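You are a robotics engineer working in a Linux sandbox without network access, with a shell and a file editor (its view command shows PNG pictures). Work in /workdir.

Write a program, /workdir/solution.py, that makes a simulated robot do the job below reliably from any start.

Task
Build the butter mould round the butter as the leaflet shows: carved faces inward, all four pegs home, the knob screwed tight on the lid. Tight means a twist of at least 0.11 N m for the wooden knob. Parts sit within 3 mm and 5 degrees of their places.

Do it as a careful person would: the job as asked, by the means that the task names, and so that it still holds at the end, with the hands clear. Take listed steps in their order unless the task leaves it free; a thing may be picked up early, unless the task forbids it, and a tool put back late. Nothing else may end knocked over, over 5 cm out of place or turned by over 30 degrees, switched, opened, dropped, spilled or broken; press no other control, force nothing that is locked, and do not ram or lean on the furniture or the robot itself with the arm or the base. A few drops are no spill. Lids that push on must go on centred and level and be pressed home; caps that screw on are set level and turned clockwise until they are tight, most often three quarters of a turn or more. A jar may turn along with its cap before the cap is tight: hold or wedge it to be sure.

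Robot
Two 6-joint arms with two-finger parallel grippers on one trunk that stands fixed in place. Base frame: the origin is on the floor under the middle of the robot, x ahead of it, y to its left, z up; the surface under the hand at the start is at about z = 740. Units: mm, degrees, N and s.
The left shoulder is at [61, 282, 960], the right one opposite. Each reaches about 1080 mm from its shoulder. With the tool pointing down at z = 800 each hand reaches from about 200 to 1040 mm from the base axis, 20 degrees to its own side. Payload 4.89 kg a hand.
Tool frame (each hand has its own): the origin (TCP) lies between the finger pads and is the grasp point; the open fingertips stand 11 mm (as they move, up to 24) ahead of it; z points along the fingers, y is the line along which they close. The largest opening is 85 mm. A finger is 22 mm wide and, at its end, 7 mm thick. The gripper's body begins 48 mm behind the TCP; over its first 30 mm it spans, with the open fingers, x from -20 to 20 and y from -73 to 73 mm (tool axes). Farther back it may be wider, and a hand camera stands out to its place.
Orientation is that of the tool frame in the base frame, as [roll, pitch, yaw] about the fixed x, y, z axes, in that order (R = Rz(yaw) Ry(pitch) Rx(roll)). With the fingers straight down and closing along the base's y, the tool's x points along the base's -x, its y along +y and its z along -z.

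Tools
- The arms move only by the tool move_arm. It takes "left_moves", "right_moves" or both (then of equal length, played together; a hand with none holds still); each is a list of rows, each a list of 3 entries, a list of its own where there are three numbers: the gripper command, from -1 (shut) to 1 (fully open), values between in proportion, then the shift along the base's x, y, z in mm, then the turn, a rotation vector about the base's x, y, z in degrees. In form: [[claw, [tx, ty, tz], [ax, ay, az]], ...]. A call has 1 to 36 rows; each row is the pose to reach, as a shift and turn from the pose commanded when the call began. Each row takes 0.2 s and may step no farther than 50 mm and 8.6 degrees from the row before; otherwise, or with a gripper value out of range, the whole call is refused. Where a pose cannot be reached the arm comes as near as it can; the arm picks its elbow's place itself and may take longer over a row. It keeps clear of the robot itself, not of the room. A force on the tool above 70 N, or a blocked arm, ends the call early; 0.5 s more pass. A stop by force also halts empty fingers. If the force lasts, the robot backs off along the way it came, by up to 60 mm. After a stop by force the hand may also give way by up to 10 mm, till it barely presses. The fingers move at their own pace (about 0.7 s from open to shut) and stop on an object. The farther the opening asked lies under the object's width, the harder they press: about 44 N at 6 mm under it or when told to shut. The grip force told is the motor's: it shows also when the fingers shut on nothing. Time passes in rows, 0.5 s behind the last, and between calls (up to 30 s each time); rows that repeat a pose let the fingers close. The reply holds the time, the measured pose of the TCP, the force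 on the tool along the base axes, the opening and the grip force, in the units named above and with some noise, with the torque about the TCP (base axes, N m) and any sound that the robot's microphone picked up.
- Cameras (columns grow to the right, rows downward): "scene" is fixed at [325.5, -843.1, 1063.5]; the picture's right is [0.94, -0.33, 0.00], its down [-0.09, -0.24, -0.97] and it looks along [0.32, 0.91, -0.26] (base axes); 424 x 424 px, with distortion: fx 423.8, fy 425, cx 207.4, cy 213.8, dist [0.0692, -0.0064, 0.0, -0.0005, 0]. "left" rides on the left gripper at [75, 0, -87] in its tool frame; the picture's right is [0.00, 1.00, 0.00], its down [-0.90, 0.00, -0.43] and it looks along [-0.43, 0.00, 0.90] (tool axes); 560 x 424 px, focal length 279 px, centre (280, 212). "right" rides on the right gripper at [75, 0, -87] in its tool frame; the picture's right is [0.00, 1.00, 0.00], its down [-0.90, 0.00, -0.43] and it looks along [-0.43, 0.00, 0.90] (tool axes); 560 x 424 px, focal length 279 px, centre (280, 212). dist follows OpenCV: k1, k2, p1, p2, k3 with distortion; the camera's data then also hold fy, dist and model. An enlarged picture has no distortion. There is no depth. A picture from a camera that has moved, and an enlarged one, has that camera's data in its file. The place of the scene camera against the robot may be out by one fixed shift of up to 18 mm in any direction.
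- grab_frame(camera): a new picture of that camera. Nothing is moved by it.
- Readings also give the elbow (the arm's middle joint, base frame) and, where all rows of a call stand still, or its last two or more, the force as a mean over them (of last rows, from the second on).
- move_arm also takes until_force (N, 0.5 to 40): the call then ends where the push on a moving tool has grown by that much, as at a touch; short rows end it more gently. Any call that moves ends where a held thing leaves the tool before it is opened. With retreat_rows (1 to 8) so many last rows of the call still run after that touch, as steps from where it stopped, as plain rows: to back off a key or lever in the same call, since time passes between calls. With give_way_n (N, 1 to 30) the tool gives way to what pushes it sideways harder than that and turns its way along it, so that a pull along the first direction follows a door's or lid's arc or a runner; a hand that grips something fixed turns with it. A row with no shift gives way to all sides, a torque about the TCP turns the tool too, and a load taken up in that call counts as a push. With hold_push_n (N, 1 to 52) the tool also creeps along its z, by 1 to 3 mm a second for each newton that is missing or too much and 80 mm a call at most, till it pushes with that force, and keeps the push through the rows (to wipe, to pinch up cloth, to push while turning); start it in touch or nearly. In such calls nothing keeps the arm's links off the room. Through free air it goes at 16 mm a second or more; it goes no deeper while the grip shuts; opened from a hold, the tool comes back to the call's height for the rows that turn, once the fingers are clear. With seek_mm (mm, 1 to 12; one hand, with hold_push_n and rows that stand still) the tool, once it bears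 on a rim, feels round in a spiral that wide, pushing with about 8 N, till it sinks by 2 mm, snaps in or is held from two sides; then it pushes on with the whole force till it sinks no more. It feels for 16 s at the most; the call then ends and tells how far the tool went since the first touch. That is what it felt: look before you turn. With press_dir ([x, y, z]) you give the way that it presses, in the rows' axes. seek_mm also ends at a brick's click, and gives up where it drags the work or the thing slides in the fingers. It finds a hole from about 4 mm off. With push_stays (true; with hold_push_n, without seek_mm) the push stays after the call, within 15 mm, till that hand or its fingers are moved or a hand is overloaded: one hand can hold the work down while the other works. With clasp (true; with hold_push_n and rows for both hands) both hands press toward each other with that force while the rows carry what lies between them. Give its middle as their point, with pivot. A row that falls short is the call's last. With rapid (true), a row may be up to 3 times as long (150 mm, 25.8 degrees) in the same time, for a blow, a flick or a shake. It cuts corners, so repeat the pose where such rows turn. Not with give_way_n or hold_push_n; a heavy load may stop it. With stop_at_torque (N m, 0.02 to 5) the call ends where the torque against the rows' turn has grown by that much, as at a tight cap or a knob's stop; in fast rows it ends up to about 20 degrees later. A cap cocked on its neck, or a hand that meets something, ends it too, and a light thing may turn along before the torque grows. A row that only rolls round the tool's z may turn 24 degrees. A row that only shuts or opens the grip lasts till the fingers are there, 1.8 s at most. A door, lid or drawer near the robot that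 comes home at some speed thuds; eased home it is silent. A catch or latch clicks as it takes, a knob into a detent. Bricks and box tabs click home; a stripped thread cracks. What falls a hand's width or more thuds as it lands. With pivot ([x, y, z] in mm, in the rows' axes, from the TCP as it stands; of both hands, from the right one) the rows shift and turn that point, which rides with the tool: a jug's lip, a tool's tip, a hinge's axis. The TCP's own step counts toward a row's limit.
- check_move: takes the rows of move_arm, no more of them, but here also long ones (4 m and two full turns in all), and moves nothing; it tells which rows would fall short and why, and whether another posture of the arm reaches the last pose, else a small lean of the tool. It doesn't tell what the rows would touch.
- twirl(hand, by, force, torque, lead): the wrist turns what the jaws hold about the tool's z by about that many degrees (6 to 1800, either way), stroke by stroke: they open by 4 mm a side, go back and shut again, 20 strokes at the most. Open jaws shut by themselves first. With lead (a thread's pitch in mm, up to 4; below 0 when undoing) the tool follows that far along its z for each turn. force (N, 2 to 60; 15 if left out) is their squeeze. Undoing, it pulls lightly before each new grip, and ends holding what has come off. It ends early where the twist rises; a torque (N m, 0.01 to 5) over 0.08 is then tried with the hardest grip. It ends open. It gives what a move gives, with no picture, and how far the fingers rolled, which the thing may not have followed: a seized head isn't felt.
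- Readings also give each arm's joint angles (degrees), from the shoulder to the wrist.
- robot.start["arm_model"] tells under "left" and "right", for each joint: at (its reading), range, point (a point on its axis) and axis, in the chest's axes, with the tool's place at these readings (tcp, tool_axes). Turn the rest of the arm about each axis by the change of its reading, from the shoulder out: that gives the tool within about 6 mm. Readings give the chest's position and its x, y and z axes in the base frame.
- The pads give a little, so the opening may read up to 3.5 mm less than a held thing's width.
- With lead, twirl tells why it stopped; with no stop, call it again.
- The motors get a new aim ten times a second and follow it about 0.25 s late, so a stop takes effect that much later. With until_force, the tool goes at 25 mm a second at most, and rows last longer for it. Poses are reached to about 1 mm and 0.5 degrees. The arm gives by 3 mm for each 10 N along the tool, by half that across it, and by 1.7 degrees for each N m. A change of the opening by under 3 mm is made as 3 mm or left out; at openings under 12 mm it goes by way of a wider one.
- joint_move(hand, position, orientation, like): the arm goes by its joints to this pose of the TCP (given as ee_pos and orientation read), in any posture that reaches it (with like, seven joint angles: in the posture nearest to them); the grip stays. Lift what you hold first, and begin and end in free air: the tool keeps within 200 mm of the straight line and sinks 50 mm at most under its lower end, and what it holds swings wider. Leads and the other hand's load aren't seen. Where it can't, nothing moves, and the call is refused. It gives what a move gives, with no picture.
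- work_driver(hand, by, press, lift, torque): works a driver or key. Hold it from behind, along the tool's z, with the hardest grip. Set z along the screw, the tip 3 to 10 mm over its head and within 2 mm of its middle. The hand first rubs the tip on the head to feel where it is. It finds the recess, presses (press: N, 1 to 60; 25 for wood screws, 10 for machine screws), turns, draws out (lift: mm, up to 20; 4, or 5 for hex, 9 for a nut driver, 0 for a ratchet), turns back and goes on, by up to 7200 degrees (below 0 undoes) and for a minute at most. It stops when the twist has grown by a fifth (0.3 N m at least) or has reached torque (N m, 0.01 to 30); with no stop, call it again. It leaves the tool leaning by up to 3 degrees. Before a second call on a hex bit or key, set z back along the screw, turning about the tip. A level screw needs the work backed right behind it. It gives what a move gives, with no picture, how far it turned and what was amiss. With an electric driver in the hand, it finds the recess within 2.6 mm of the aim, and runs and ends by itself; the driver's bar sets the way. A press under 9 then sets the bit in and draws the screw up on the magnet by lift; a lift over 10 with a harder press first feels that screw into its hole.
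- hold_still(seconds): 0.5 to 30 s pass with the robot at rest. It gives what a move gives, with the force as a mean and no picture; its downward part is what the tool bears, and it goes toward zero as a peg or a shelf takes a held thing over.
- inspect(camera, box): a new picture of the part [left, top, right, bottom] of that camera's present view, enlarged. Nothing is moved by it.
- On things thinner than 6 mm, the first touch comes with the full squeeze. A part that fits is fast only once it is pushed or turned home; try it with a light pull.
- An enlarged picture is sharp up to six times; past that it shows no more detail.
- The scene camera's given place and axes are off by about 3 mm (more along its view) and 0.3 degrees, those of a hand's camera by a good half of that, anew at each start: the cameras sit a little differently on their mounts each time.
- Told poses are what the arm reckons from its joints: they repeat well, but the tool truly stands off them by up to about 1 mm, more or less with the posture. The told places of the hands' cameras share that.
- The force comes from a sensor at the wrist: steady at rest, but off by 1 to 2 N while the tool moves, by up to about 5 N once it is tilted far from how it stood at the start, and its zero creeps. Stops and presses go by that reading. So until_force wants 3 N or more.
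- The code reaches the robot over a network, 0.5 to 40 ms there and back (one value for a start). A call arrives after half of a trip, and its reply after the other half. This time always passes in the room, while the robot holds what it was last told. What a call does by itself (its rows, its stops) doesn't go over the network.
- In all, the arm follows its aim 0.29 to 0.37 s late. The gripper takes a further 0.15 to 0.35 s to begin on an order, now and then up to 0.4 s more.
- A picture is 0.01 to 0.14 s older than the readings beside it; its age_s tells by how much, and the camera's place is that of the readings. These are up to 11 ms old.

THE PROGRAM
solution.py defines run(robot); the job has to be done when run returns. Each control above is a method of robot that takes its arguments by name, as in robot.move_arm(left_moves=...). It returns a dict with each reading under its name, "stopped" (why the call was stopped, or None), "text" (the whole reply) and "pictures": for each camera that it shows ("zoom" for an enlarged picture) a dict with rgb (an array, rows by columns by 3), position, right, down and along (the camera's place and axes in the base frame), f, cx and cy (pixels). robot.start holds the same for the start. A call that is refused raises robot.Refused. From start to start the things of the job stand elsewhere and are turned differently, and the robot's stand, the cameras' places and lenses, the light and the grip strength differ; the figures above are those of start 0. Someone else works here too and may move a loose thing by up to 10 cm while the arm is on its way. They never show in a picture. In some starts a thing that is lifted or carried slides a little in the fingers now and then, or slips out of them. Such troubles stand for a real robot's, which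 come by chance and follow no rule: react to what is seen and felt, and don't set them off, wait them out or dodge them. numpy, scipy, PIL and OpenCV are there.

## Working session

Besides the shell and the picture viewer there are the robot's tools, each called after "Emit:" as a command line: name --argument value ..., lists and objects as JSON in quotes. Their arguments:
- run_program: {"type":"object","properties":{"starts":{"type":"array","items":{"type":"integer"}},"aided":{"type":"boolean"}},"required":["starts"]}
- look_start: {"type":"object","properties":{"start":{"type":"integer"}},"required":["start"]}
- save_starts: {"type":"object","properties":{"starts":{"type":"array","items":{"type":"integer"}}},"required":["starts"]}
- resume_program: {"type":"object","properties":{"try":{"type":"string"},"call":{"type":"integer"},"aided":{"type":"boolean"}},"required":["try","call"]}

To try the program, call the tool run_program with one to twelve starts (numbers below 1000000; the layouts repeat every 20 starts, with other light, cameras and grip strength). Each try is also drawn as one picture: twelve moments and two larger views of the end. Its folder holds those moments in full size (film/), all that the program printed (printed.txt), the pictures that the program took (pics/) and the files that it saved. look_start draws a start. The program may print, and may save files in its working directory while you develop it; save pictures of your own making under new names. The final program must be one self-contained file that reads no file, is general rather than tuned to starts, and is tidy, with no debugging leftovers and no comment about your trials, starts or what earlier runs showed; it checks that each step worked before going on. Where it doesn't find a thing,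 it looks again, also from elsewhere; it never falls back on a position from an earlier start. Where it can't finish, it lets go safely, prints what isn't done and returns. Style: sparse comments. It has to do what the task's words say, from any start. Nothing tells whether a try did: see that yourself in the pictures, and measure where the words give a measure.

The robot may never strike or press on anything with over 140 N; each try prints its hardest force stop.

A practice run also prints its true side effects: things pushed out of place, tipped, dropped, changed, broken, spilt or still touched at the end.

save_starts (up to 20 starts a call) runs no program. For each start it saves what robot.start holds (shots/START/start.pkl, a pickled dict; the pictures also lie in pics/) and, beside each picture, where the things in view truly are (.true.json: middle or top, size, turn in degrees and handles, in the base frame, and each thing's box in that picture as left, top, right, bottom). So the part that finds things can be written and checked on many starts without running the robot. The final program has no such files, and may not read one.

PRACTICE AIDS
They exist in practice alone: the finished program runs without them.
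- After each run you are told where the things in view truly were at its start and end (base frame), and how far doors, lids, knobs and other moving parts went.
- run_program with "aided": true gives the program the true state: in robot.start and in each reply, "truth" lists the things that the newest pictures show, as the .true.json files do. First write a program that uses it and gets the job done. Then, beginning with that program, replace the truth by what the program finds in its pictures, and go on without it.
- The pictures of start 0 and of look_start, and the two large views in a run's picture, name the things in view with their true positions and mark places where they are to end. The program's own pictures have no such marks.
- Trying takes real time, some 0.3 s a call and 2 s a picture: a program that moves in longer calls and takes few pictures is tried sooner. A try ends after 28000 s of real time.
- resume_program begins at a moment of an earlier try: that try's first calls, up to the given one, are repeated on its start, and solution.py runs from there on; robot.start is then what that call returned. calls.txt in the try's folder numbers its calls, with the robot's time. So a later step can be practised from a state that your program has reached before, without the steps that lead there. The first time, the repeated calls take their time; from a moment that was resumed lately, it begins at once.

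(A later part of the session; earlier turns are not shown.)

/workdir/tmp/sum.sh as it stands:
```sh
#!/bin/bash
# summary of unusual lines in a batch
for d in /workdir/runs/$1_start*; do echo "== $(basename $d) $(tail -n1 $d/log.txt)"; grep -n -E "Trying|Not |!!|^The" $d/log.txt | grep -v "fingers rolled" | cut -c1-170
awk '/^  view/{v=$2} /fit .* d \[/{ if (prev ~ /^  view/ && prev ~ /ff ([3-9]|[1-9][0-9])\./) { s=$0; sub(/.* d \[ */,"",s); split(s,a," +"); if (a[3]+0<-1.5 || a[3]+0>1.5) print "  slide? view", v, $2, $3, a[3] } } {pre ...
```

Emit:
run_program --starts '[4,5,8,9,10,11,12,13,14,15,16,17]' --aided true

```text
start 4: the program ran to its end; ended at 166 s after 105 calls; force stops 0; side effects: none; picture: runs/030_start4/film.png
truly, at the start (base frame, mm): marble bed middle [553.0, 5.0, 756.0], turned -29.0 degrees; end board middle [442.0, -236.0, 785.0], turned 0.0 degrees; carved side middle [598.0, 272.0, 785.0], turned -110.0 degrees; end board middle [498.0, -236.0, 785.0], turned 0.0 degrees; carved side middle [651.0, 254.0, 785.0], turned -110.0 degrees; locking peg middle [706.0, -183.0, 785.0], turned -88.0 degrees; locking peg middle [707.0, -231.0, 785.0], turned -88.0 degrees; locking peg middle [708.0, -279.0, 785.0], turned -88.0 degrees; locking peg middle [710.0, -327.0, 785.0], turned -88.0 degrees; cold butter middle [409.0, 250.0, 771.0], turned -78.0 degrees; mould lid middle [551.0, -387.0, 757.0], turned -11.0 degrees; wooden knob middle [757.0, -484.0, 759.0], turned 177.0 degrees; short draining stand middle [470.0, -236.0, 750.0], turned -90.0 degrees; peg block middle [708.0, -255.0, 760.0], turned -88.0 degrees; long draining stand middle [625.0, 263.0, 750.0], turned -110.0 degrees; blue dish middle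 [409.0, 250.0, 746.0], turned -78.0 degrees
truly, at the end (base frame, mm): marble bed middle [553.0, 5.0, 756.0], turned -29.0 degrees; end board middle [493.0, 37.0, 800.0], turned -28.0 degrees; carved side middle [613.0, 244.0, 778.0], turned -110.0 degrees; end board middle [612.0, -27.0, 800.0], turned -29.0 degrees; carved side middle [661.0, 250.0, 786.0], turned -110.0 degrees; locking peg middle [706.0, -183.0, 785.0], turned -88.0 degrees; locking peg middle [707.0, -231.0, 785.0], turned -88.0 degrees; locking peg middle [708.0, -279.0, 785.0], turned -88.0 degrees; locking peg middle [710.0, -327.0, 785.0], turned -88.0 degrees; cold butter middle [552.0, 6.0, 800.0], turned -28.0 degrees; mould lid middle [551.0, -387.0, 757.0], turned -11.0 degrees; wooden knob middle [757.0, -484.0, 759.0], turned 177.0 degrees; long draining stand middle [626.0, 263.0, 750.0], turned -110.0 degrees; blue dish middle [409.0, 250.0, 746.0], turned -78.0 degrees; short draining stand middle [470.0, -236.0, 750.0], turned -90.0 degrees
Not finished: the carved side slipped out of the fingers

start 5: the program ran to its end; ended at 55 s after 34 calls; force stops 0; side effects: none; picture: runs/030_start5/film.png
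truly, at the start (base frame, mm): marble bed middle [707.0, 112.0, 756.0], turned -12.0 degrees; end board middle [532.0, -132.0, 785.0], turned -12.0 degrees; carved side middle [728.0, 417.0, 785.0], turned -86.0 degrees; end board middle [587.0, -143.0, 785.0], turned -12.0 degrees; carved side middle [784.0, 421.0, 785.0], turned -86.0 degrees; locking peg middle [788.0, -85.0, 785.0], turned -96.0 degrees; locking peg middle [782.0, -133.0, 785.0], turned -96.0 degrees; locking peg middle [777.0, -180.0, 785.0], turned -96.0 degrees; locking peg middle [772.0, -228.0, 785.0], turned -96.0 degrees; cold butter middle [628.0, 381.0, 771.0], turned -88.0 degrees; mould lid middle [681.0, -313.0, 757.0], turned 0.0 degrees; wooden knob middle [553.0, -255.0, 759.0], turned -122.0 degrees; short draining stand middle [559.0, -137.0, 750.0], turned -102.0 degrees; peg block middle [780.0, -156.0, 760.0], turned -96.0 degrees; long draining stand middle [756.0, 419.0, 750.0], turned -86.0 degrees; blue dish middle [628.0, 381.0, 746.0], turned -88.0 degrees
truly, at the end (base frame, mm): marble bed middle [707.0, 112.0, 756.0], turned -12.0 degrees; end board middle [532.0, -132.0, 785.0], turned -12.0 degrees; carved side middle [728.0, 417.0, 785.0], turned -86.0 degrees; end board middle [586.0, -145.0, 785.0], turned -12.0 degrees; carved side middle [784.0, 421.0, 785.0], turned -86.0 degrees; locking peg middle [788.0, -85.0, 785.0], turned -96.0 degrees; locking peg middle [782.0, -133.0, 785.0], turned -96.0 degrees; locking peg middle [777.0, -180.0, 785.0], turned -96.0 degrees; locking peg middle [772.0, -228.0, 785.0], turned -96.0 degrees; cold butter middle [628.0, 381.0, 771.0], turned -88.0 degrees; mould lid middle [681.0, -313.0, 757.0], turned 0.0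 degrees; wooden knob middle [553.0, -255.0, 759.0], turned -122.0 degrees; short draining stand middle [559.0, -137.0, 750.0], turned -102.0 degrees; peg block middle [780.0, -156.0, 760.0], turned -96.0 degrees; blue dish middle [628.0, 381.0, 746.0], turned -88.0 degrees; leaflet middle [986.0, 57.0, 873.0], turned -96.0 degrees
Not finished: the end board slipped out of the fingers

start 8: the program ran to its end; ended at 768 s after 359 calls; force stops 0; side effects: none; picture: runs/030_start8/film.png
truly, at the start (base frame, mm): marble bed middle [481.0, 9.0, 756.0], turned -37.0 degrees; end board middle [535.0, -260.0, 785.0], turned -2.0 degrees; carved side middle [644.0, 306.0, 785.0], turned -100.0 degrees; end board middle [591.0, -262.0, 785.0], turned -2.0 degrees; carved side middle [699.0, 296.0, 785.0], turned -100.0 degrees; locking peg middle [681.0, -212.0, 785.0], turned -90.0 degrees; locking peg middle [681.0, -260.0, 785.0], turned -90.0 degrees; locking peg middle [681.0, -308.0, 785.0], turned -90.0 degrees; locking peg middle [681.0, -356.0, 785.0], turned -90.0 degrees; cold butter middle [512.0, 298.0, 771.0], turned -95.0 degrees; mould lid middle [394.0, -277.0, 757.0], turned -24.0 degrees; wooden knob middle [798.0, -265.0, 759.0], turned -79.0 degrees; short draining stand middle [563.0, -261.0, 750.0], turned -92.0 degrees; peg block middle [681.0, -284.0, 760.0], turned -90.0 degrees; long draining stand middle [672.0, 301.0, 750.0], turned -100.0 degrees; blue dish middle [512.0, 298.0, 746.0], turned -95.0 degrees
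truly, at the end (base frame, mm): marble bed middle [481.0, 9.0, 756.0], turned -37.0 degrees; end board middle [535.0, -33.0, 800.0], turned -37.0 degrees; carved side middle [458.0, -20.0, 800.0], turned 143.0 degrees; end board middle [426.0, 49.0, 800.0], turned -37.0 degrees; carved side middle [503.0, 37.0, 800.0], turned -37.0 degrees; locking peg middle [504.0, -73.0, 819.0], turned 142.0 degrees; locking peg middle [396.0, 9.0, 819.0], turned 143.0 degrees; locking peg middle [565.0, 7.0, 819.0], turned -38.0 degrees; locking peg middle [457.0, 90.0, 819.0], turned -37.0 degrees; cold butter middle [480.0, 10.0, 800.0], turned 143.0 degrees; mould lid middle [481.0, 8.0, 844.0], turned -37.0 degrees; wooden knob middle [481.0, 8.0, 869.0], turned -57.0 degrees; blue dish middle [512.0, 298.0, 746.0], turned -95.0 degrees; short draining stand middle [563.0, -261.0, 750.0], turned -92.0 degrees
The mould is built.

start 9: the program ran to its end; ended at 773 s after 361 calls; force stops 0; side effects: none; picture: runs/030_start9/film.png
truly, at the start (base frame, mm): marble bed middle [434.0, 10.0, 756.0], turned 44.0 degrees; end board middle [503.0, -271.0, 785.0], turned 16.0 degrees; carved side middle [613.0, 315.0, 785.0], turned -88.0 degrees; end board middle [557.0, -255.0, 785.0], turned 16.0 degrees; carved side middle [669.0, 317.0, 785.0], turned -88.0 degrees; locking peg middle [641.0, -140.0, 785.0], turned -77.0 degrees; locking peg middle [652.0, -187.0, 785.0], turned -77.0 degrees; locking peg middle [663.0, -234.0, 785.0], turned -77.0 degrees; locking peg middle [674.0, -280.0, 785.0], turned -77.0 degrees; cold butter middle [488.0, 280.0, 771.0], turned -104.0 degrees; mould lid middle [634.0, -463.0, 757.0], turned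 -122.0 degrees; wooden knob middle [850.0, -396.0, 759.0], turned -132.0 degrees; long draining stand middle [641.0, 316.0, 750.0], turned -88.0 degrees; short draining stand middle [530.0, -263.0, 750.0], turned -74.0 degrees; peg block middle [658.0, -210.0, 760.0], turned -77.0 degrees; blue dish middle [488.0, 280.0, 746.0], turned -104.0 degrees
truly, at the end (base frame, mm): marble bed middle [434.0, 10.0, 756.0], turned 44.0 degrees; end board middle [483.0, 57.0, 800.0], turned 44.0 degrees; carved side middle [409.0, 36.0, 800.0], turned 44.0 degrees; end board middle [385.0, -37.0, 800.0], turned 44.0 degrees; carved side middle [459.0, -16.0, 800.0], turned -136.0 degrees; locking peg middle [518.0, 21.0, 819.0], turned -136.0 degrees; locking peg middle [448.0, 94.0, 819.0], turned 43.0 degrees; locking peg middle [420.0, -74.0, 819.0], turned 43.0 degrees; locking peg middle [350.0, -1.0, 819.0], turned 44.0 degrees; cold butter middle [435.0, 9.0, 800.0], turned -136.0 degrees; mould lid middle [434.0, 10.0, 844.0], turned -136.0 degrees; wooden knob middle [434.0, 10.0, 869.0], turned -88.0 degrees; blue dish middle [488.0, 280.0, 746.0], turned -104.0 degrees; short draining stand middle [530.0, -263.0, 750.0], turned -74.0 degrees; long draining stand middle [641.0, 316.0, 750.0], turned -88.0 degrees
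The mould is built.

start 10: the program ran to its end; ended at 777 s after 362 calls; force stops 0; side effects: none; picture: runs/030_start10/film.png
truly, at the start (base frame, mm): marble bed middle [544.0, -91.0, 756.0], turned -168.0 degrees; end board middle [487.0, -337.0, 785.0], turned -13.0 degrees; carved side middle [654.0, 197.0, 785.0], turned -77.0 degrees; end board middle [542.0, -350.0, 785.0], turned -13.0 degrees; carved side middle [708.0, 209.0, 785.0], turned -77.0 degrees; locking peg middle [668.0, -248.0, 785.0], turned -96.0 degrees; locking peg middle [663.0, -296.0, 785.0], turned -96.0 degrees; locking peg middle [659.0, -344.0, 785.0], turned -96.0 degrees; locking peg middle [654.0, -392.0, 785.0], turned -96.0 degrees; cold butter middle [448.0, 159.0, 771.0], turned -56.0 degrees; mould lid middle [623.0, -533.0, 757.0], turned 136.0 degrees; wooden knob middle [782.0, -300.0, 759.0], turned 59.0 degrees; short draining stand middle [514.0, -344.0, 750.0], turned -103.0 degrees; peg block middle [661.0, -320.0, 760.0], turned -96.0 degrees; blue dish middle [448.0, 159.0, 746.0], turned -56.0 degrees; long draining stand middle [681.0, 203.0, 750.0], turned -77.0 degrees
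truly, at the end (base frame, mm): marble bed middle [544.0, -91.0, 756.0], turned -168.0 degrees; end board middle [610.0, -76.0, 800.0], turned 12.0 degrees; carved side middle [537.0, -55.0, 800.0], turned 12.0 degrees; end board middle [478.0, -105.0, 800.0], turned 12.0 degrees; carved side middle [551.0, -126.0, 800.0], turned -168.0 degrees; locking peg middle [467.0, -56.0, 819.0], turned -168.0 degrees; locking peg middle [600.0, -27.0, 819.0], turned -168.0 degrees; locking peg middle [620.0, -126.0, 819.0], turned -168.0 degrees; locking peg middle [488.0, -155.0, 819.0], turned 12.0 degrees; cold butter middle [544.0, -90.0, 800.0], turned 13.0 degrees; mould lid middle [544.0, -91.0, 844.0], turned -168.0 degrees; wooden knob middle [544.0, -91.0, 869.0], turned 71.0 degrees; short draining stand middle [514.0, -344.0, 750.0], turned -103.0 degrees; peg block middle [661.0, -320.0, 760.0], turned -96.0 degrees
The mould is built.

start 11: the program ran to its end; ended at 795 s after 392 calls; force stops 0; side effects: none; picture: runs/030_start11/film.png
truly, at the start (base frame, mm): marble bed middle [656.0, -71.0, 756.0], turned 90.0 degrees; end board middle [553.0, -298.0, 785.0], turned 31.0 degrees; carved side middle [693.0, 249.0, 785.0], turned -57.0 degrees; end board middle [601.0, -269.0, 785.0], turned 31.0 degrees; carved side middle [740.0, 279.0, 785.0], turned -57.0 degrees; locking peg middle [714.0, -252.0, 785.0], turned -95.0 degrees; locking peg middle [710.0, -300.0, 785.0], turned -95.0 degrees; locking peg middle [706.0, -348.0, 785.0], turned -95.0 degrees; locking peg middle [702.0, -396.0, 785.0], turned -95.0 degrees; cold butter middle [522.0, 226.0, 771.0], turned -128.0 degrees; mould lid middle [529.0,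 -464.0, 757.0], turned 77.0 degrees; wooden knob middle [824.0, -271.0, 759.0], turned -59.0 degrees; blue dish middle [522.0, 226.0, 746.0], turned -128.0 degrees; peg block middle [708.0, -324.0, 760.0], turned -95.0 degrees; long draining stand middle [717.0, 264.0, 750.0], turned -57.0 degrees; short draining stand middle [577.0, -284.0, 750.0], turned -59.0 degrees
truly, at the end (base frame, mm): marble bed middle [656.0, -71.0, 756.0], turned 90.0 degrees; end board middle [655.0, -139.0, 800.0], turned 90.0 degrees; carved side middle [619.0, -71.0, 800.0], turned 90.0 degrees; end board middle [655.0, -3.0, 800.0], turned 90.0 degrees; carved side middle [691.0, -72.0, 800.0], turned -90.0 degrees; locking peg middle [605.0, -140.0, 819.0], turned -90.0 degrees; locking peg middle [706.0, -139.0, 819.0], turned -90.0 degrees; locking peg middle [706.0, -3.0, 819.0], turned -90.0 degrees; locking peg middle [604.0, -3.0, 819.0], turned 90.0 degrees; cold butter middle [655.0, -71.0, 800.0], turned 90.0 degrees; mould lid middle [656.0, -72.0, 844.0], turned -90.0 degrees; wooden knob middle [656.0, -72.0, 869.0], turned -29.0 degrees; short draining stand middle [577.0, -284.0, 750.0], turned -59.0 degrees; blue dish middle [522.0, 226.0, 746.0], turned -128.0 degrees
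Trying again: the left arm cannot reach its place
Trying again: the left arm cannot reach its place
The mould is built.

start 12: the program ran to its end; ended at 332 s after 223 calls; force stops 0; side effects: none; picture: runs/030_start12/film.png
truly, at the start (base frame, mm): marble bed middle [634.0, -87.0, 756.0], turned -128.0 degrees; end board middle [588.0, -374.0, 785.0], turned 23.0 degrees; carved side middle [704.0, 229.0, 785.0], turned -111.0 degrees; end board middle [639.0, -352.0, 785.0], turned 23.0 degrees; carved side middle [757.0, 209.0, 785.0], turned -111.0 degrees; locking peg middle [735.0, -291.0, 785.0], turned -94.0 degrees; locking peg middle [732.0, -339.0, 785.0], turned -94.0 degrees; locking peg middle [729.0, -387.0, 785.0], turned -94.0 degrees; locking peg middle [726.0, -435.0, 785.0], turned -94.0 degrees; cold butter middle [544.0, 157.0, 771.0], turned -89.0 degrees; mould lid middle [834.0, -438.0, 757.0], turned -58.0 degrees; wooden knob middle [539.0, -489.0, 759.0], turned -165.0 degrees; short draining stand middle [614.0, -363.0, 750.0], turned -67.0 degrees; peg block middle [731.0, -363.0, 760.0], turned -94.0 degrees; blue dish middle [544.0, 157.0, 746.0], turned -89.0 degrees; long draining stand middle [730.0, 219.0, 750.0], turned -111.0 degrees
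truly, at the end (base frame, mm): marble bed middle [634.0, -87.0, 756.0], turned -128.0 degrees; end board middle [677.0, -34.0, 800.0], turned 52.0 degrees; carved side middle [607.0, -65.0, 800.0], turned 52.0 degrees; end board middle [593.0, -141.0, 800.0], turned 52.0 degrees; carved side middle [682.0, -124.0, 800.0], turned -128.0 degrees; locking peg middle [735.0, -291.0, 785.0], turned -94.0 degrees; locking peg middle [732.0, -339.0, 785.0], turned -94.0 degrees; locking peg middle [729.0, -387.0, 785.0], turned -94.0 degrees; locking peg middle [726.0, -435.0, 785.0], turned -94.0 degrees; cold butter middle [634.0, -88.0, 800.0], turned 52.0 degrees; mould lid middle [834.0, -438.0, 757.0], turned -58.0 degrees; wooden knob middle [539.0, -489.0, 759.0], turned -165.0 degrees; leaflet middle [903.0, -123.0, 873.0], turned -94.0 degrees; peg block middle [731.0, -363.0, 760.0], turned -94.0 degrees; short draining stand middle [614.0, -363.0, 750.0], turned -67.0 degrees; blue dish middle [544.0, 157.0, 746.0], turned -89.0 degrees
Trying again: the left arm cannot reach its place
Trying again: the left arm cannot reach its place
Trying again: the left arm cannot reach its place
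Not finished: the left arm cannot reach its place

start 13: the program ran to its end; ended at 791 s after 371 calls; force stops 0; side effects: none; picture: runs/030_start13/film.png
truly, at the start (base frame, mm): marble bed middle [502.0, -104.0, 756.0], turned 145.0 degrees; end board middle [509.0, -355.0, 785.0], turned 0.0 degrees; carved side middle [685.0, 191.0, 785.0], turned -76.0 degrees; end board middle [565.0, -355.0, 785.0], turned 0.0 degrees; carved side middle [739.0, 205.0, 785.0], turned -76.0 degrees; locking peg middle [711.0, -312.0, 785.0], turned -92.0 degrees; locking peg middle [709.0, -360.0, 785.0], turned -92.0 degrees; locking peg middle [707.0, -407.0, 785.0], turned -92.0 degrees; locking peg middle [705.0, -455.0, 785.0], turned -92.0 degrees; cold butter middle [508.0, 169.0, 771.0], turned -77.0 degrees; mould lid middle [519.0, -525.0, 757.0], turned -46.0 degrees; wooden knob middle [771.0, -193.0, 759.0], turned 65.0 degrees; blue dish middle [508.0, 169.0, 746.0], turned -77.0 degrees; short draining stand middle [537.0, -355.0, 750.0], turned -90.0 degrees; long draining stand middle [712.0, 198.0, 750.0], turned -76.0 degrees; peg block middle [708.0, -384.0, 760.0], turned -92.0 degrees
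truly, at the end (base frame, mm): marble bed middle [502.0, -104.0, 756.0], turned 145.0 degrees; end board middle [446.0, -65.0, 800.0], turned 144.0 degrees; carved side middle [480.0, -134.0, 800.0], turned 145.0 degrees; end board middle [557.0, -144.0, 800.0], turned 144.0 degrees; carved side middle [523.0, -76.0, 800.0], turned -35.0 degrees; locking peg middle [586.0, -103.0, 819.0], turned -36.0 degrees; locking peg middle [476.0, -24.0, 819.0], turned -36.0 degrees; locking peg middle [417.0, -106.0, 819.0], turned -36.0 degrees; locking peg middle [527.0, -185.0, 819.0], turned -36.0 degrees; cold butter middle [503.0, -104.0, 800.0], turned -35.0 degrees; mould lid middle [502.0, -105.0, 844.0], turned -36.0 degrees; wooden knob middle [502.0, -105.0, 869.0], turned 89.0 degrees; short draining stand middle [537.0, -355.0, 750.0], turned -90.0 degrees
The mould is built.

start 14: the program ran to its end; ended at 764 s after 361 calls; force stops 0; side effects: none; picture: runs/030_start14/film.png
truly, at the start (base frame, mm): marble bed middle [546.0, 4.0, 756.0], turned -13.0 degrees; end board middle [484.0, -217.0, 785.0], turned -36.0 degrees; carved side middle [630.0, 282.0, 785.0], turned -92.0 degrees; end board middle [529.0, -250.0, 785.0], turned -36.0 degrees; carved side middle [686.0, 280.0, 785.0], turned -92.0 degrees; locking peg middle [630.0, -172.0, 785.0], turned -89.0 degrees; locking peg middle [631.0, -220.0, 785.0], turned -89.0 degrees; locking peg middle [632.0, -268.0, 785.0], turned -89.0 degrees; locking peg middle [634.0, -316.0, 785.0], turned -89.0 degrees; cold butter middle [462.0, 231.0, 771.0], turned -117.0 degrees; mould lid middle [732.0, -446.0, 757.0], turned -160.0 degrees; wooden knob middle [506.0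, -447.0, 759.0], turned 21.0 degrees; peg block middle [632.0, -244.0, 760.0], turned -89.0 degrees; blue dish middle [462.0, 231.0, 746.0], turned -117.0 degrees; long draining stand middle [658.0, 281.0, 750.0], turned -92.0 degrees; short draining stand middle [507.0, -234.0, 750.0], turned -126.0 degrees
truly, at the end (base frame, mm): marble bed middle [546.0, 4.0, 756.0], turned -13.0 degrees; end board middle [480.0, 20.0, 800.0], turned -13.0 degrees; carved side middle [537.0, -31.0, 800.0], turned 167.0 degrees; end board middle [612.0, -12.0, 800.0], turned -13.0 degrees; carved side middle [555.0, 39.0, 800.0], turned -13.0 degrees; locking peg middle [492.0, 69.0, 819.0], turned 167.0 degrees; locking peg middle [624.0, 38.0, 819.0], turned 167.0 degrees; locking peg middle [600.0, -61.0, 819.0], turned -13.0 degrees; locking peg middle [468.0, -29.0, 819.0], turned -14.0 degrees; cold butter middle [546.0, 4.0, 800.0], turned 167.0 degrees; mould lid middle [546.0, 4.0, 844.0], turned 167.0 degrees; wooden knob middle [546.0, 4.0, 869.0], turned 69.0 degrees; blue dish middle [462.0, 231.0, 746.0], turned -117.0 degrees; short draining stand middle [507.0, -234.0, 750.0], turned -126.0 degrees
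The mould is built.

start 15: the program ran to its end; ended at 898 s after 434 calls; force stops 0; side effects: none; picture: runs/030_start15/film.png
truly, at the start (base frame, mm): marble bed middle [461.0, -42.0, 756.0], turned -75.0 degrees; end board middle [587.0, -284.0, 785.0], turned 7.0 degrees; carved side middle [716.0, 209.0, 785.0], turned -84.0 degrees; end board middle [642.0, -277.0, 785.0], turned 7.0 degrees; carved side middle [771.0, 215.0, 785.0], turned -84.0 degrees; locking peg middle [717.0, -244.0, 785.0], turned -92.0 degrees; locking peg middle [716.0, -292.0, 785.0], turned -92.0 degrees; locking peg middle [715.0, -340.0, 785.0], turned -92.0 degrees; locking peg middle [713.0, -388.0, 785.0], turned -92.0 degrees; cold butter middle [584.0, 245.0, 771.0], turned -76.0 degrees; mould lid middle [604.0, -533.0, 757.0], turned 179.0 degrees; wooden knob middle [740.0, -175.0, 759.0], turned 67.0 degrees; short draining stand middle [614.0, -280.0, 750.0], turned -83.0 degrees; peg block middle [715.0, -316.0, 760.0], turned -92.0 degrees; blue dish middle [584.0, 245.0, 746.0], turned -76.0 degrees; long draining stand middle [744.0, 212.0, 750.0], turned -84.0 degrees
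truly, at the end (base frame, mm): marble bed middle [461.0, -42.0, 756.0], turned -75.0 degrees; end board middle [479.0, -108.0, 800.0], turned 105.0 degrees; carved side middle [426.0, -51.0, 800.0], turned 105.0 degrees; end board middle [443.0, 23.0, 800.0], turned 105.0 degrees; carved side middle [496.0, -33.0, 800.0], turned -75.0 degrees; locking peg middle [430.0, -121.0, 819.0], turned -75.0 degrees; locking peg middle [395.0, 10.0, 819.0], turned 105.0 degrees; locking peg middle [528.0, -94.0, 819.0], turned 105.0 degrees; locking peg middle [492.0, 37.0, 819.0], turned 105.0 degrees; cold butter middle [461.0, -42.0, 800.0], turned -75.0 degrees; mould lid middle [461.0, -42.0, 844.0], turned -74.0 degrees; wooden knob middle [461.0, -42.0, 869.0], turned 83.0 degrees; short draining stand middle [614.0, -280.0, 750.0], turned -83.0 degrees
Trying again: the peg does not go into its place
Trying again: the peg does not go into its place
The mould is built.

start 16: the program ran to its end; ended at 796 s after 388 calls; force stops 0; side effects: none; picture: runs/030_start16/film.png
truly, at the start (base frame, mm): marble bed middle [504.0, 26.0, 756.0], turned -13.0 degrees; end board middle [589.0, -248.0, 785.0], turned -20.0 degrees; carved side middle [683.0, 215.0, 785.0], turned -96.0 degrees; end board middle [641.0, -268.0, 785.0], turned -20.0 degrees; carved side middle [739.0, 208.0, 785.0], turned -96.0 degrees; locking peg middle [736.0, -139.0, 785.0], turned -97.0 degrees; locking peg middle [730.0, -187.0, 785.0], turned -97.0 degrees; locking peg middle [725.0, -235.0, 785.0], turned -97.0 degrees; locking peg middle [719.0, -283.0, 785.0], turned -97.0 degrees; cold butter middle [517.0, 291.0, 771.0], turned -84.0 degrees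; mould lid middle [482.0, -288.0, 757.0], turned 98.0 degrees; wooden knob middle [773.0, -478.0, 759.0], turned -95.0 degrees; blue dish middle [517.0, 291.0, 746.0], turned -84.0 degrees; long draining stand middle [711.0, 211.0, 750.0], turned -96.0 degrees; peg block middle [727.0, -211.0, 760.0], turned -97.0 degrees; short draining stand middle [615.0, -258.0, 750.0], turned -110.0 degrees
truly, at the end (base frame, mm): marble bed middle [504.0, 26.0, 756.0], turned -13.0 degrees; end board middle [570.0, 10.0, 800.0], turned -14.0 degrees; carved side middle [495.0, -9.0, 800.0], turned 166.0 degrees; end board middle [438.0, 42.0, 800.0], turned -14.0 degrees; carved side middle [512.0, 61.0, 800.0], turned -13.0 degrees; locking peg middle [426.0, -8.0, 819.0], turned 166.0 degrees; locking peg middle [582.0, 59.0, 819.0], turned 166.0 degrees; locking peg middle [449.0, 91.0, 819.0], turned 166.0 degrees; cold butter middle [503.0, 25.0, 800.0], turned -13.0 degrees; mould lid middle [504.0, 26.0, 844.0], turned 167.0 degrees; wooden knob middle [504.0, 26.0, 869.0], turned -48.0 degrees; blue dish middle [517.0, 291.0, 746.0], turned -84.0 degrees
The mould is built.

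start 17: the program ran to its end; ended at 515 s after 325 calls; force stops 0; side effects: none; picture: runs/030_start17/film.png
truly, at the start (base frame, mm): marble bed middle [609.0, 7.0, 756.0], turned 164.0 degrees; end board middle [593.0, -277.0, 785.0], turned 17.0 degrees; carved side middle [676.0, 321.0, 785.0], turned -115.0 degrees; end board middle [647.0, -260.0, 785.0], turned 17.0 degrees; carved side middle [726.0, 298.0, 785.0], turned -115.0 degrees; locking peg middle [720.0, -183.0, 785.0], turned -90.0 degrees; locking peg middle [720.0, -231.0, 785.0], turned -90.0 degrees; locking peg middle [720.0, -279.0, 785.0], turned -90.0 degrees; locking peg middle [720.0, -327.0, 785.0], turned -90.0 degrees; cold butter middle [496.0, 274.0, 771.0], turned -72.0 degrees; mould lid middle [771.0, -441.0, 757.0], turned 25.0 degrees; wooden knob middle [441.0, -262.0, 759.0], turned -156.0 degrees; long draining stand middle [701.0, 309.0, 750.0], turned -115.0 degrees; blue dish middle [496.0, 274.0, 746.0], turned -72.0 degrees; short draining stand middle [620.0, -269.0, 750.0], turned -73.0 degrees; peg block middle [720.0, -255.0, 760.0], turned -90.0 degrees
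truly, at the end (base frame, mm): marble bed middle [609.0, 7.0, 756.0], turned 164.0 degrees; end board middle [543.0, 25.0, 800.0], turned 164.0 degrees; carved side middle [599.0, -29.0, 800.0], turned 164.0 degrees; end board middle [674.0, -12.0, 800.0], turned 164.0 degrees; carved side middle [619.0, 41.0, 800.0], turned -16.0 degrees; locking peg middle [557.0, 74.0, 819.0], turned 164.0 degrees; locking peg middle [688.0, 36.0, 819.0], turned 164.0 degrees; locking peg middle [530.0, -24.0, 819.0], turned -16.0 degrees; mould lid middle [609.0, 7.0, 844.0], turned -16.0 degrees; wooden knob middle [507.0, -177.0, 757.0], turned -172.0 degrees; short draining stand middle [620.0, -269.0, 750.0], turned -73.0 degrees; peg block middle [720.0, -255.0, 760.0], turned -90.0 degrees; blue dish middle [496.0, 274.0, 746.0], turned -72.0 degrees; leaflet middle [872.0, -132.0, 873.0], turned -86.0 degrees
Not finished: the knob slipped out of the fingers
```

```bash
cd /workdir; tmp/sum.sh 030; for s in 4 5 17; do echo "=== $s"; tail -n 14 runs/030_start$s/log.txt | cut -c1-190; done
```

```text
== 030_start10 real 2826
414:The mould is built.
  slide? view 19 BUTTER 0.34/54 2.9
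  slide? view 24 SIDE 0.62/31 5.2
  slide? view 30 SIDE 0.55/44 -8.6
== 030_start11 real 2868
176:Trying again: the left arm cannot reach its place
183:Trying again: the left arm cannot reach its place
427:The mould is built.
  slide? view 12 END 0.73/133 -6.8
  slide? view 30 SIDE 0.54/32 4.1
== 030_start12 real 1057
177:Trying again: the left arm cannot reach its place
179:Trying again: the left arm cannot reach its place
181:Trying again: the left arm cannot reach its place
183:Not finished: the left arm cannot reach its place
  slide? view 19 BUTTER 0.45/62 -3.8
  slide? view 24 SIDE 0.70/38 -3.4
  slide? view 30 SIDE 0.46/31 6.5
== 030_start13 real 2687
425:The mould is built.
  slide? view 12 END 0.68/133 -6.8
  slide? view 19 BUTTER 0.42/60 -3.2
  slide? view 24 SIDE 0.54/43 -6.5
  slide? view 30 SIDE 0.43/43 -6.4
  slide? view 37 PEG 0.68/75 -2.3
  slide? view 49 PEG 0.75/74 -6.7
== 030_start14 real 2660
415:The mould is built.
  slide? view 19 BUTTER 0.69/76 -5.2
  slide? view 24 SIDE 0.56/42 -3.5
  slide? view 39 PEG 0.64/75 2.2
== 030_start15 real 3173
316:Trying again: the peg does not go into its place
355:Trying again: the peg does not go into its place
493:The mould is built.
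  slide? view 19 BUTTER 0.59/58 -2.
  slide? view 30 SIDE 0.68/32 2.3
  slide? view 51 PEG 0.69/76 2.4
  slide? view 56 PEG 0.73/75 -2.7
  slide? view 57 PEG 0.70/76 2.8
== 030_start16 real 2748
452:The mould is built.
  slide? view 24 SIDE 0.58/46 -11.7
  slide? view 30 SIDE 0.43/46 -12.9
  slide? view 37 PEG 0.58/76 3.1
  slide? view 38 PEG 0.62/76 1.8
  slide? view 39 PEG 0.63/75 -2.7
  slide? view 44 PEG 0.67/76 2.
  slide? view 51 PEG 0.61/75 2.3
== 030_start17 real 1713
350:    !! call 322 t 514.3 move_arm ['stopped in row 3 (right hand): the held thing left the tool; the commanded pose is now the measured one'] 85.1 0.0
351:Not finished: the knob slipped out of the fingers
  slide? view 12 END 0.65/105 1.8
  slide? view 19 BUTTER 0.49/60 -2.1
  slide? view 24 SIDE 0.53/29 10.
  slide? view 30 SIDE 0.49/46 -13.1
== 030_start4 real 586
92:    !! call 102 t 165.4 move_arm ['stopped in row 3 (left hand): the held thing left the tool; the commanded pose is now the measured one'] 0.0 85.1
93:Not finished: the carved side slipped out of the fingers
  slide? view 19 BUTTER 0.43/57 -2.9
== 030_start5 real 181
31:    !! call 31 t 53.8 move_arm ['stopped in row 3 (right hand): the held thing left the tool; the commanded pose is now the measured one'] 85.3 0.0
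32:Not finished: the end board slipped out of the fingers
== 030_start8 real 2646
411:The mould is built.
  slide? view 12 END 0.68/125 -2.9
  slide? view 19 BUTTER 0.40/77 -5.4
== 030_start9 real 2850
415:The mould is built.
  slide? view 24 SIDE 0.62/43 -4.5
  slide? view 30 SIDE 0.63/43 -7.7
  slide? view 46 PEG 0.78/75 1.9
=== 4
> fetch left t=145 call 87 real 517
  view 21 t=149 call 90 left at [ 499.1  280.1 1080.4    0.1    0.2] w 85.1 ff 0.1 f 279
    detect SIDE 0.88/195@651,254 0.76/186@599,273
  view 22 t=153 call 93 left at [515.1 303.5 938.2 -19.4   0.3] w 85.1 ff 0.1 f 580
    fit CARVED_FACE 0.67/247 d [-0.  -0.4 -0.5  0.   0.  -0. ] 
  view 23 t=158 call 97 left at [594.3 258.8 873.2  70.7   0.3] w 32.5 ff 0.1 f 279
    fit SIDE   0.94/62 d [ 0.2 -0.8  0.   0.   0.   0. ] err [0.5 1.4 0.5] yaw 0.5 tilt 0
    feel short -0.2  off [ 0.2  0.1 -0.2] F [-0.3, -0.1, 0.1] call 99
    grip 0.0 -> w 16.0 ff 26.5
    !! call 102 t 165.4 move_arm ['stopped in row 3 (left hand): the held thing left the tool; the commanded pose is now the measured one'] 0.0 85.1
Not finished: the carved side slipped out of the fingers
  view 24 t=166 call 104 left at [593.2 259.5 964.4  70.7   0.2] w 0.0 ff 18.9 f 279
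  view 25 t=166 call 105 right at [ 400.3 -480.5 1079.8    0.3    0. ] w 85.1 ff 0.0 f 279
real 586
=== 5
    calib [-1.   0.1 -1.9] [-0.01, -0.05, -0.0] [707.4 111.3 740.  167.8   0. ] rms 0.22
> add_end right 1 t=38 call 21 real 125
> fetch right t=38 call 21 real 125
  view 10 t=42 call 24 right at [ 499.6 -279.8 1080.2   -0.1    0.1] w 85.3 ff 0.1 f 279
    detect END 0.84/246@586,-144 0.82/239@531,-132 0.06/25@717,-64
  view 11 t=48 call 27 right at [ 586.2 -144.4  873.3   78.1    0.1] w 31.7 ff 0.0 f 418
    fit END    0.92/151 d [-0.1 -1.   0.   0.   0.  -0. ] err [-0.2 -0.2  0.5] yaw -0.1 tilt 0
    feel short 0.2  off [ 0.3 -0.2  0.2] F [0.1, 0.2, 0.4] call 29
    grip 0.0 -> w 16.1 ff 22.5
    !! call 31 t 53.8 move_arm ['stopped in row 3 (right hand): the held thing left the tool; the commanded pose is now the measured one'] 85.3 0.0
Not finished: the end board slipped out of the fingers
  view 12 t=55 call 33 left at [ 399.6  480.5 1079.9   -0.     0.1] w 85.3 ff 0.1 f 279
  view 13 t=55 call 34 right at [ 586.7 -143.3  856.9   78.1    0.1] w 0.0 ff 18.6 f 279
real 181
=== 17
    end +1 [68.2  1.2  0.6] end -1 [-68.7  -0.1  -0. ] butter [-0.6 -0.2 -0. ] side +1 [-0.6 37.5  0.2] side -1 [  -0.3  -36.4 -179.8] peg +1 +1 [67.4 51.3 -0. ] peg -1 -1 [-69.  -51.    0.8
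> add_knob right t=499 call 312 real 1672
> fetch right t=499 call 312 real 1672
  view 56 t=504 call 315 right at [ 499.8 -280.  1079.8    0.2    0.1] w 85.1 ff 0.1 f 279
    detect KNOB 0.74/32@440,-261
  view 57 t=508 call 318 right at [ 440.9 -261.9  828.1    0.2    0.1] w 51.1 ff 0.1 f 916
    fit KNOB   0.90/48 d [-0.5  0.2  0.   0.   0.   0. ] err [-0.9  0.6  0. ] yaw -24.0 tilt 0
    feel short -0.2  off [-0.   0.1 -0.2] F [0.0, -0.1, 0.3] call 320
    grip 0.0 -> w 35.1 ff 32.5
    !! call 322 t 514.3 move_arm ['stopped in row 3 (right hand): the held thing left the tool; the commanded pose is now the measured one'] 85.1 0.0
Not finished: the knob slipped out of the fingers
  view 58 t=515 call 324 left at [ 399.8  479.8 1080.    -0.1    0.4] w 85.1 ff 0.0 f 279
  view 59 t=515 call 325 right at [ 440.5 -261.5  823.6    0.2    0.1] w 0.0 ff 25.3 f 279
real 1713
```

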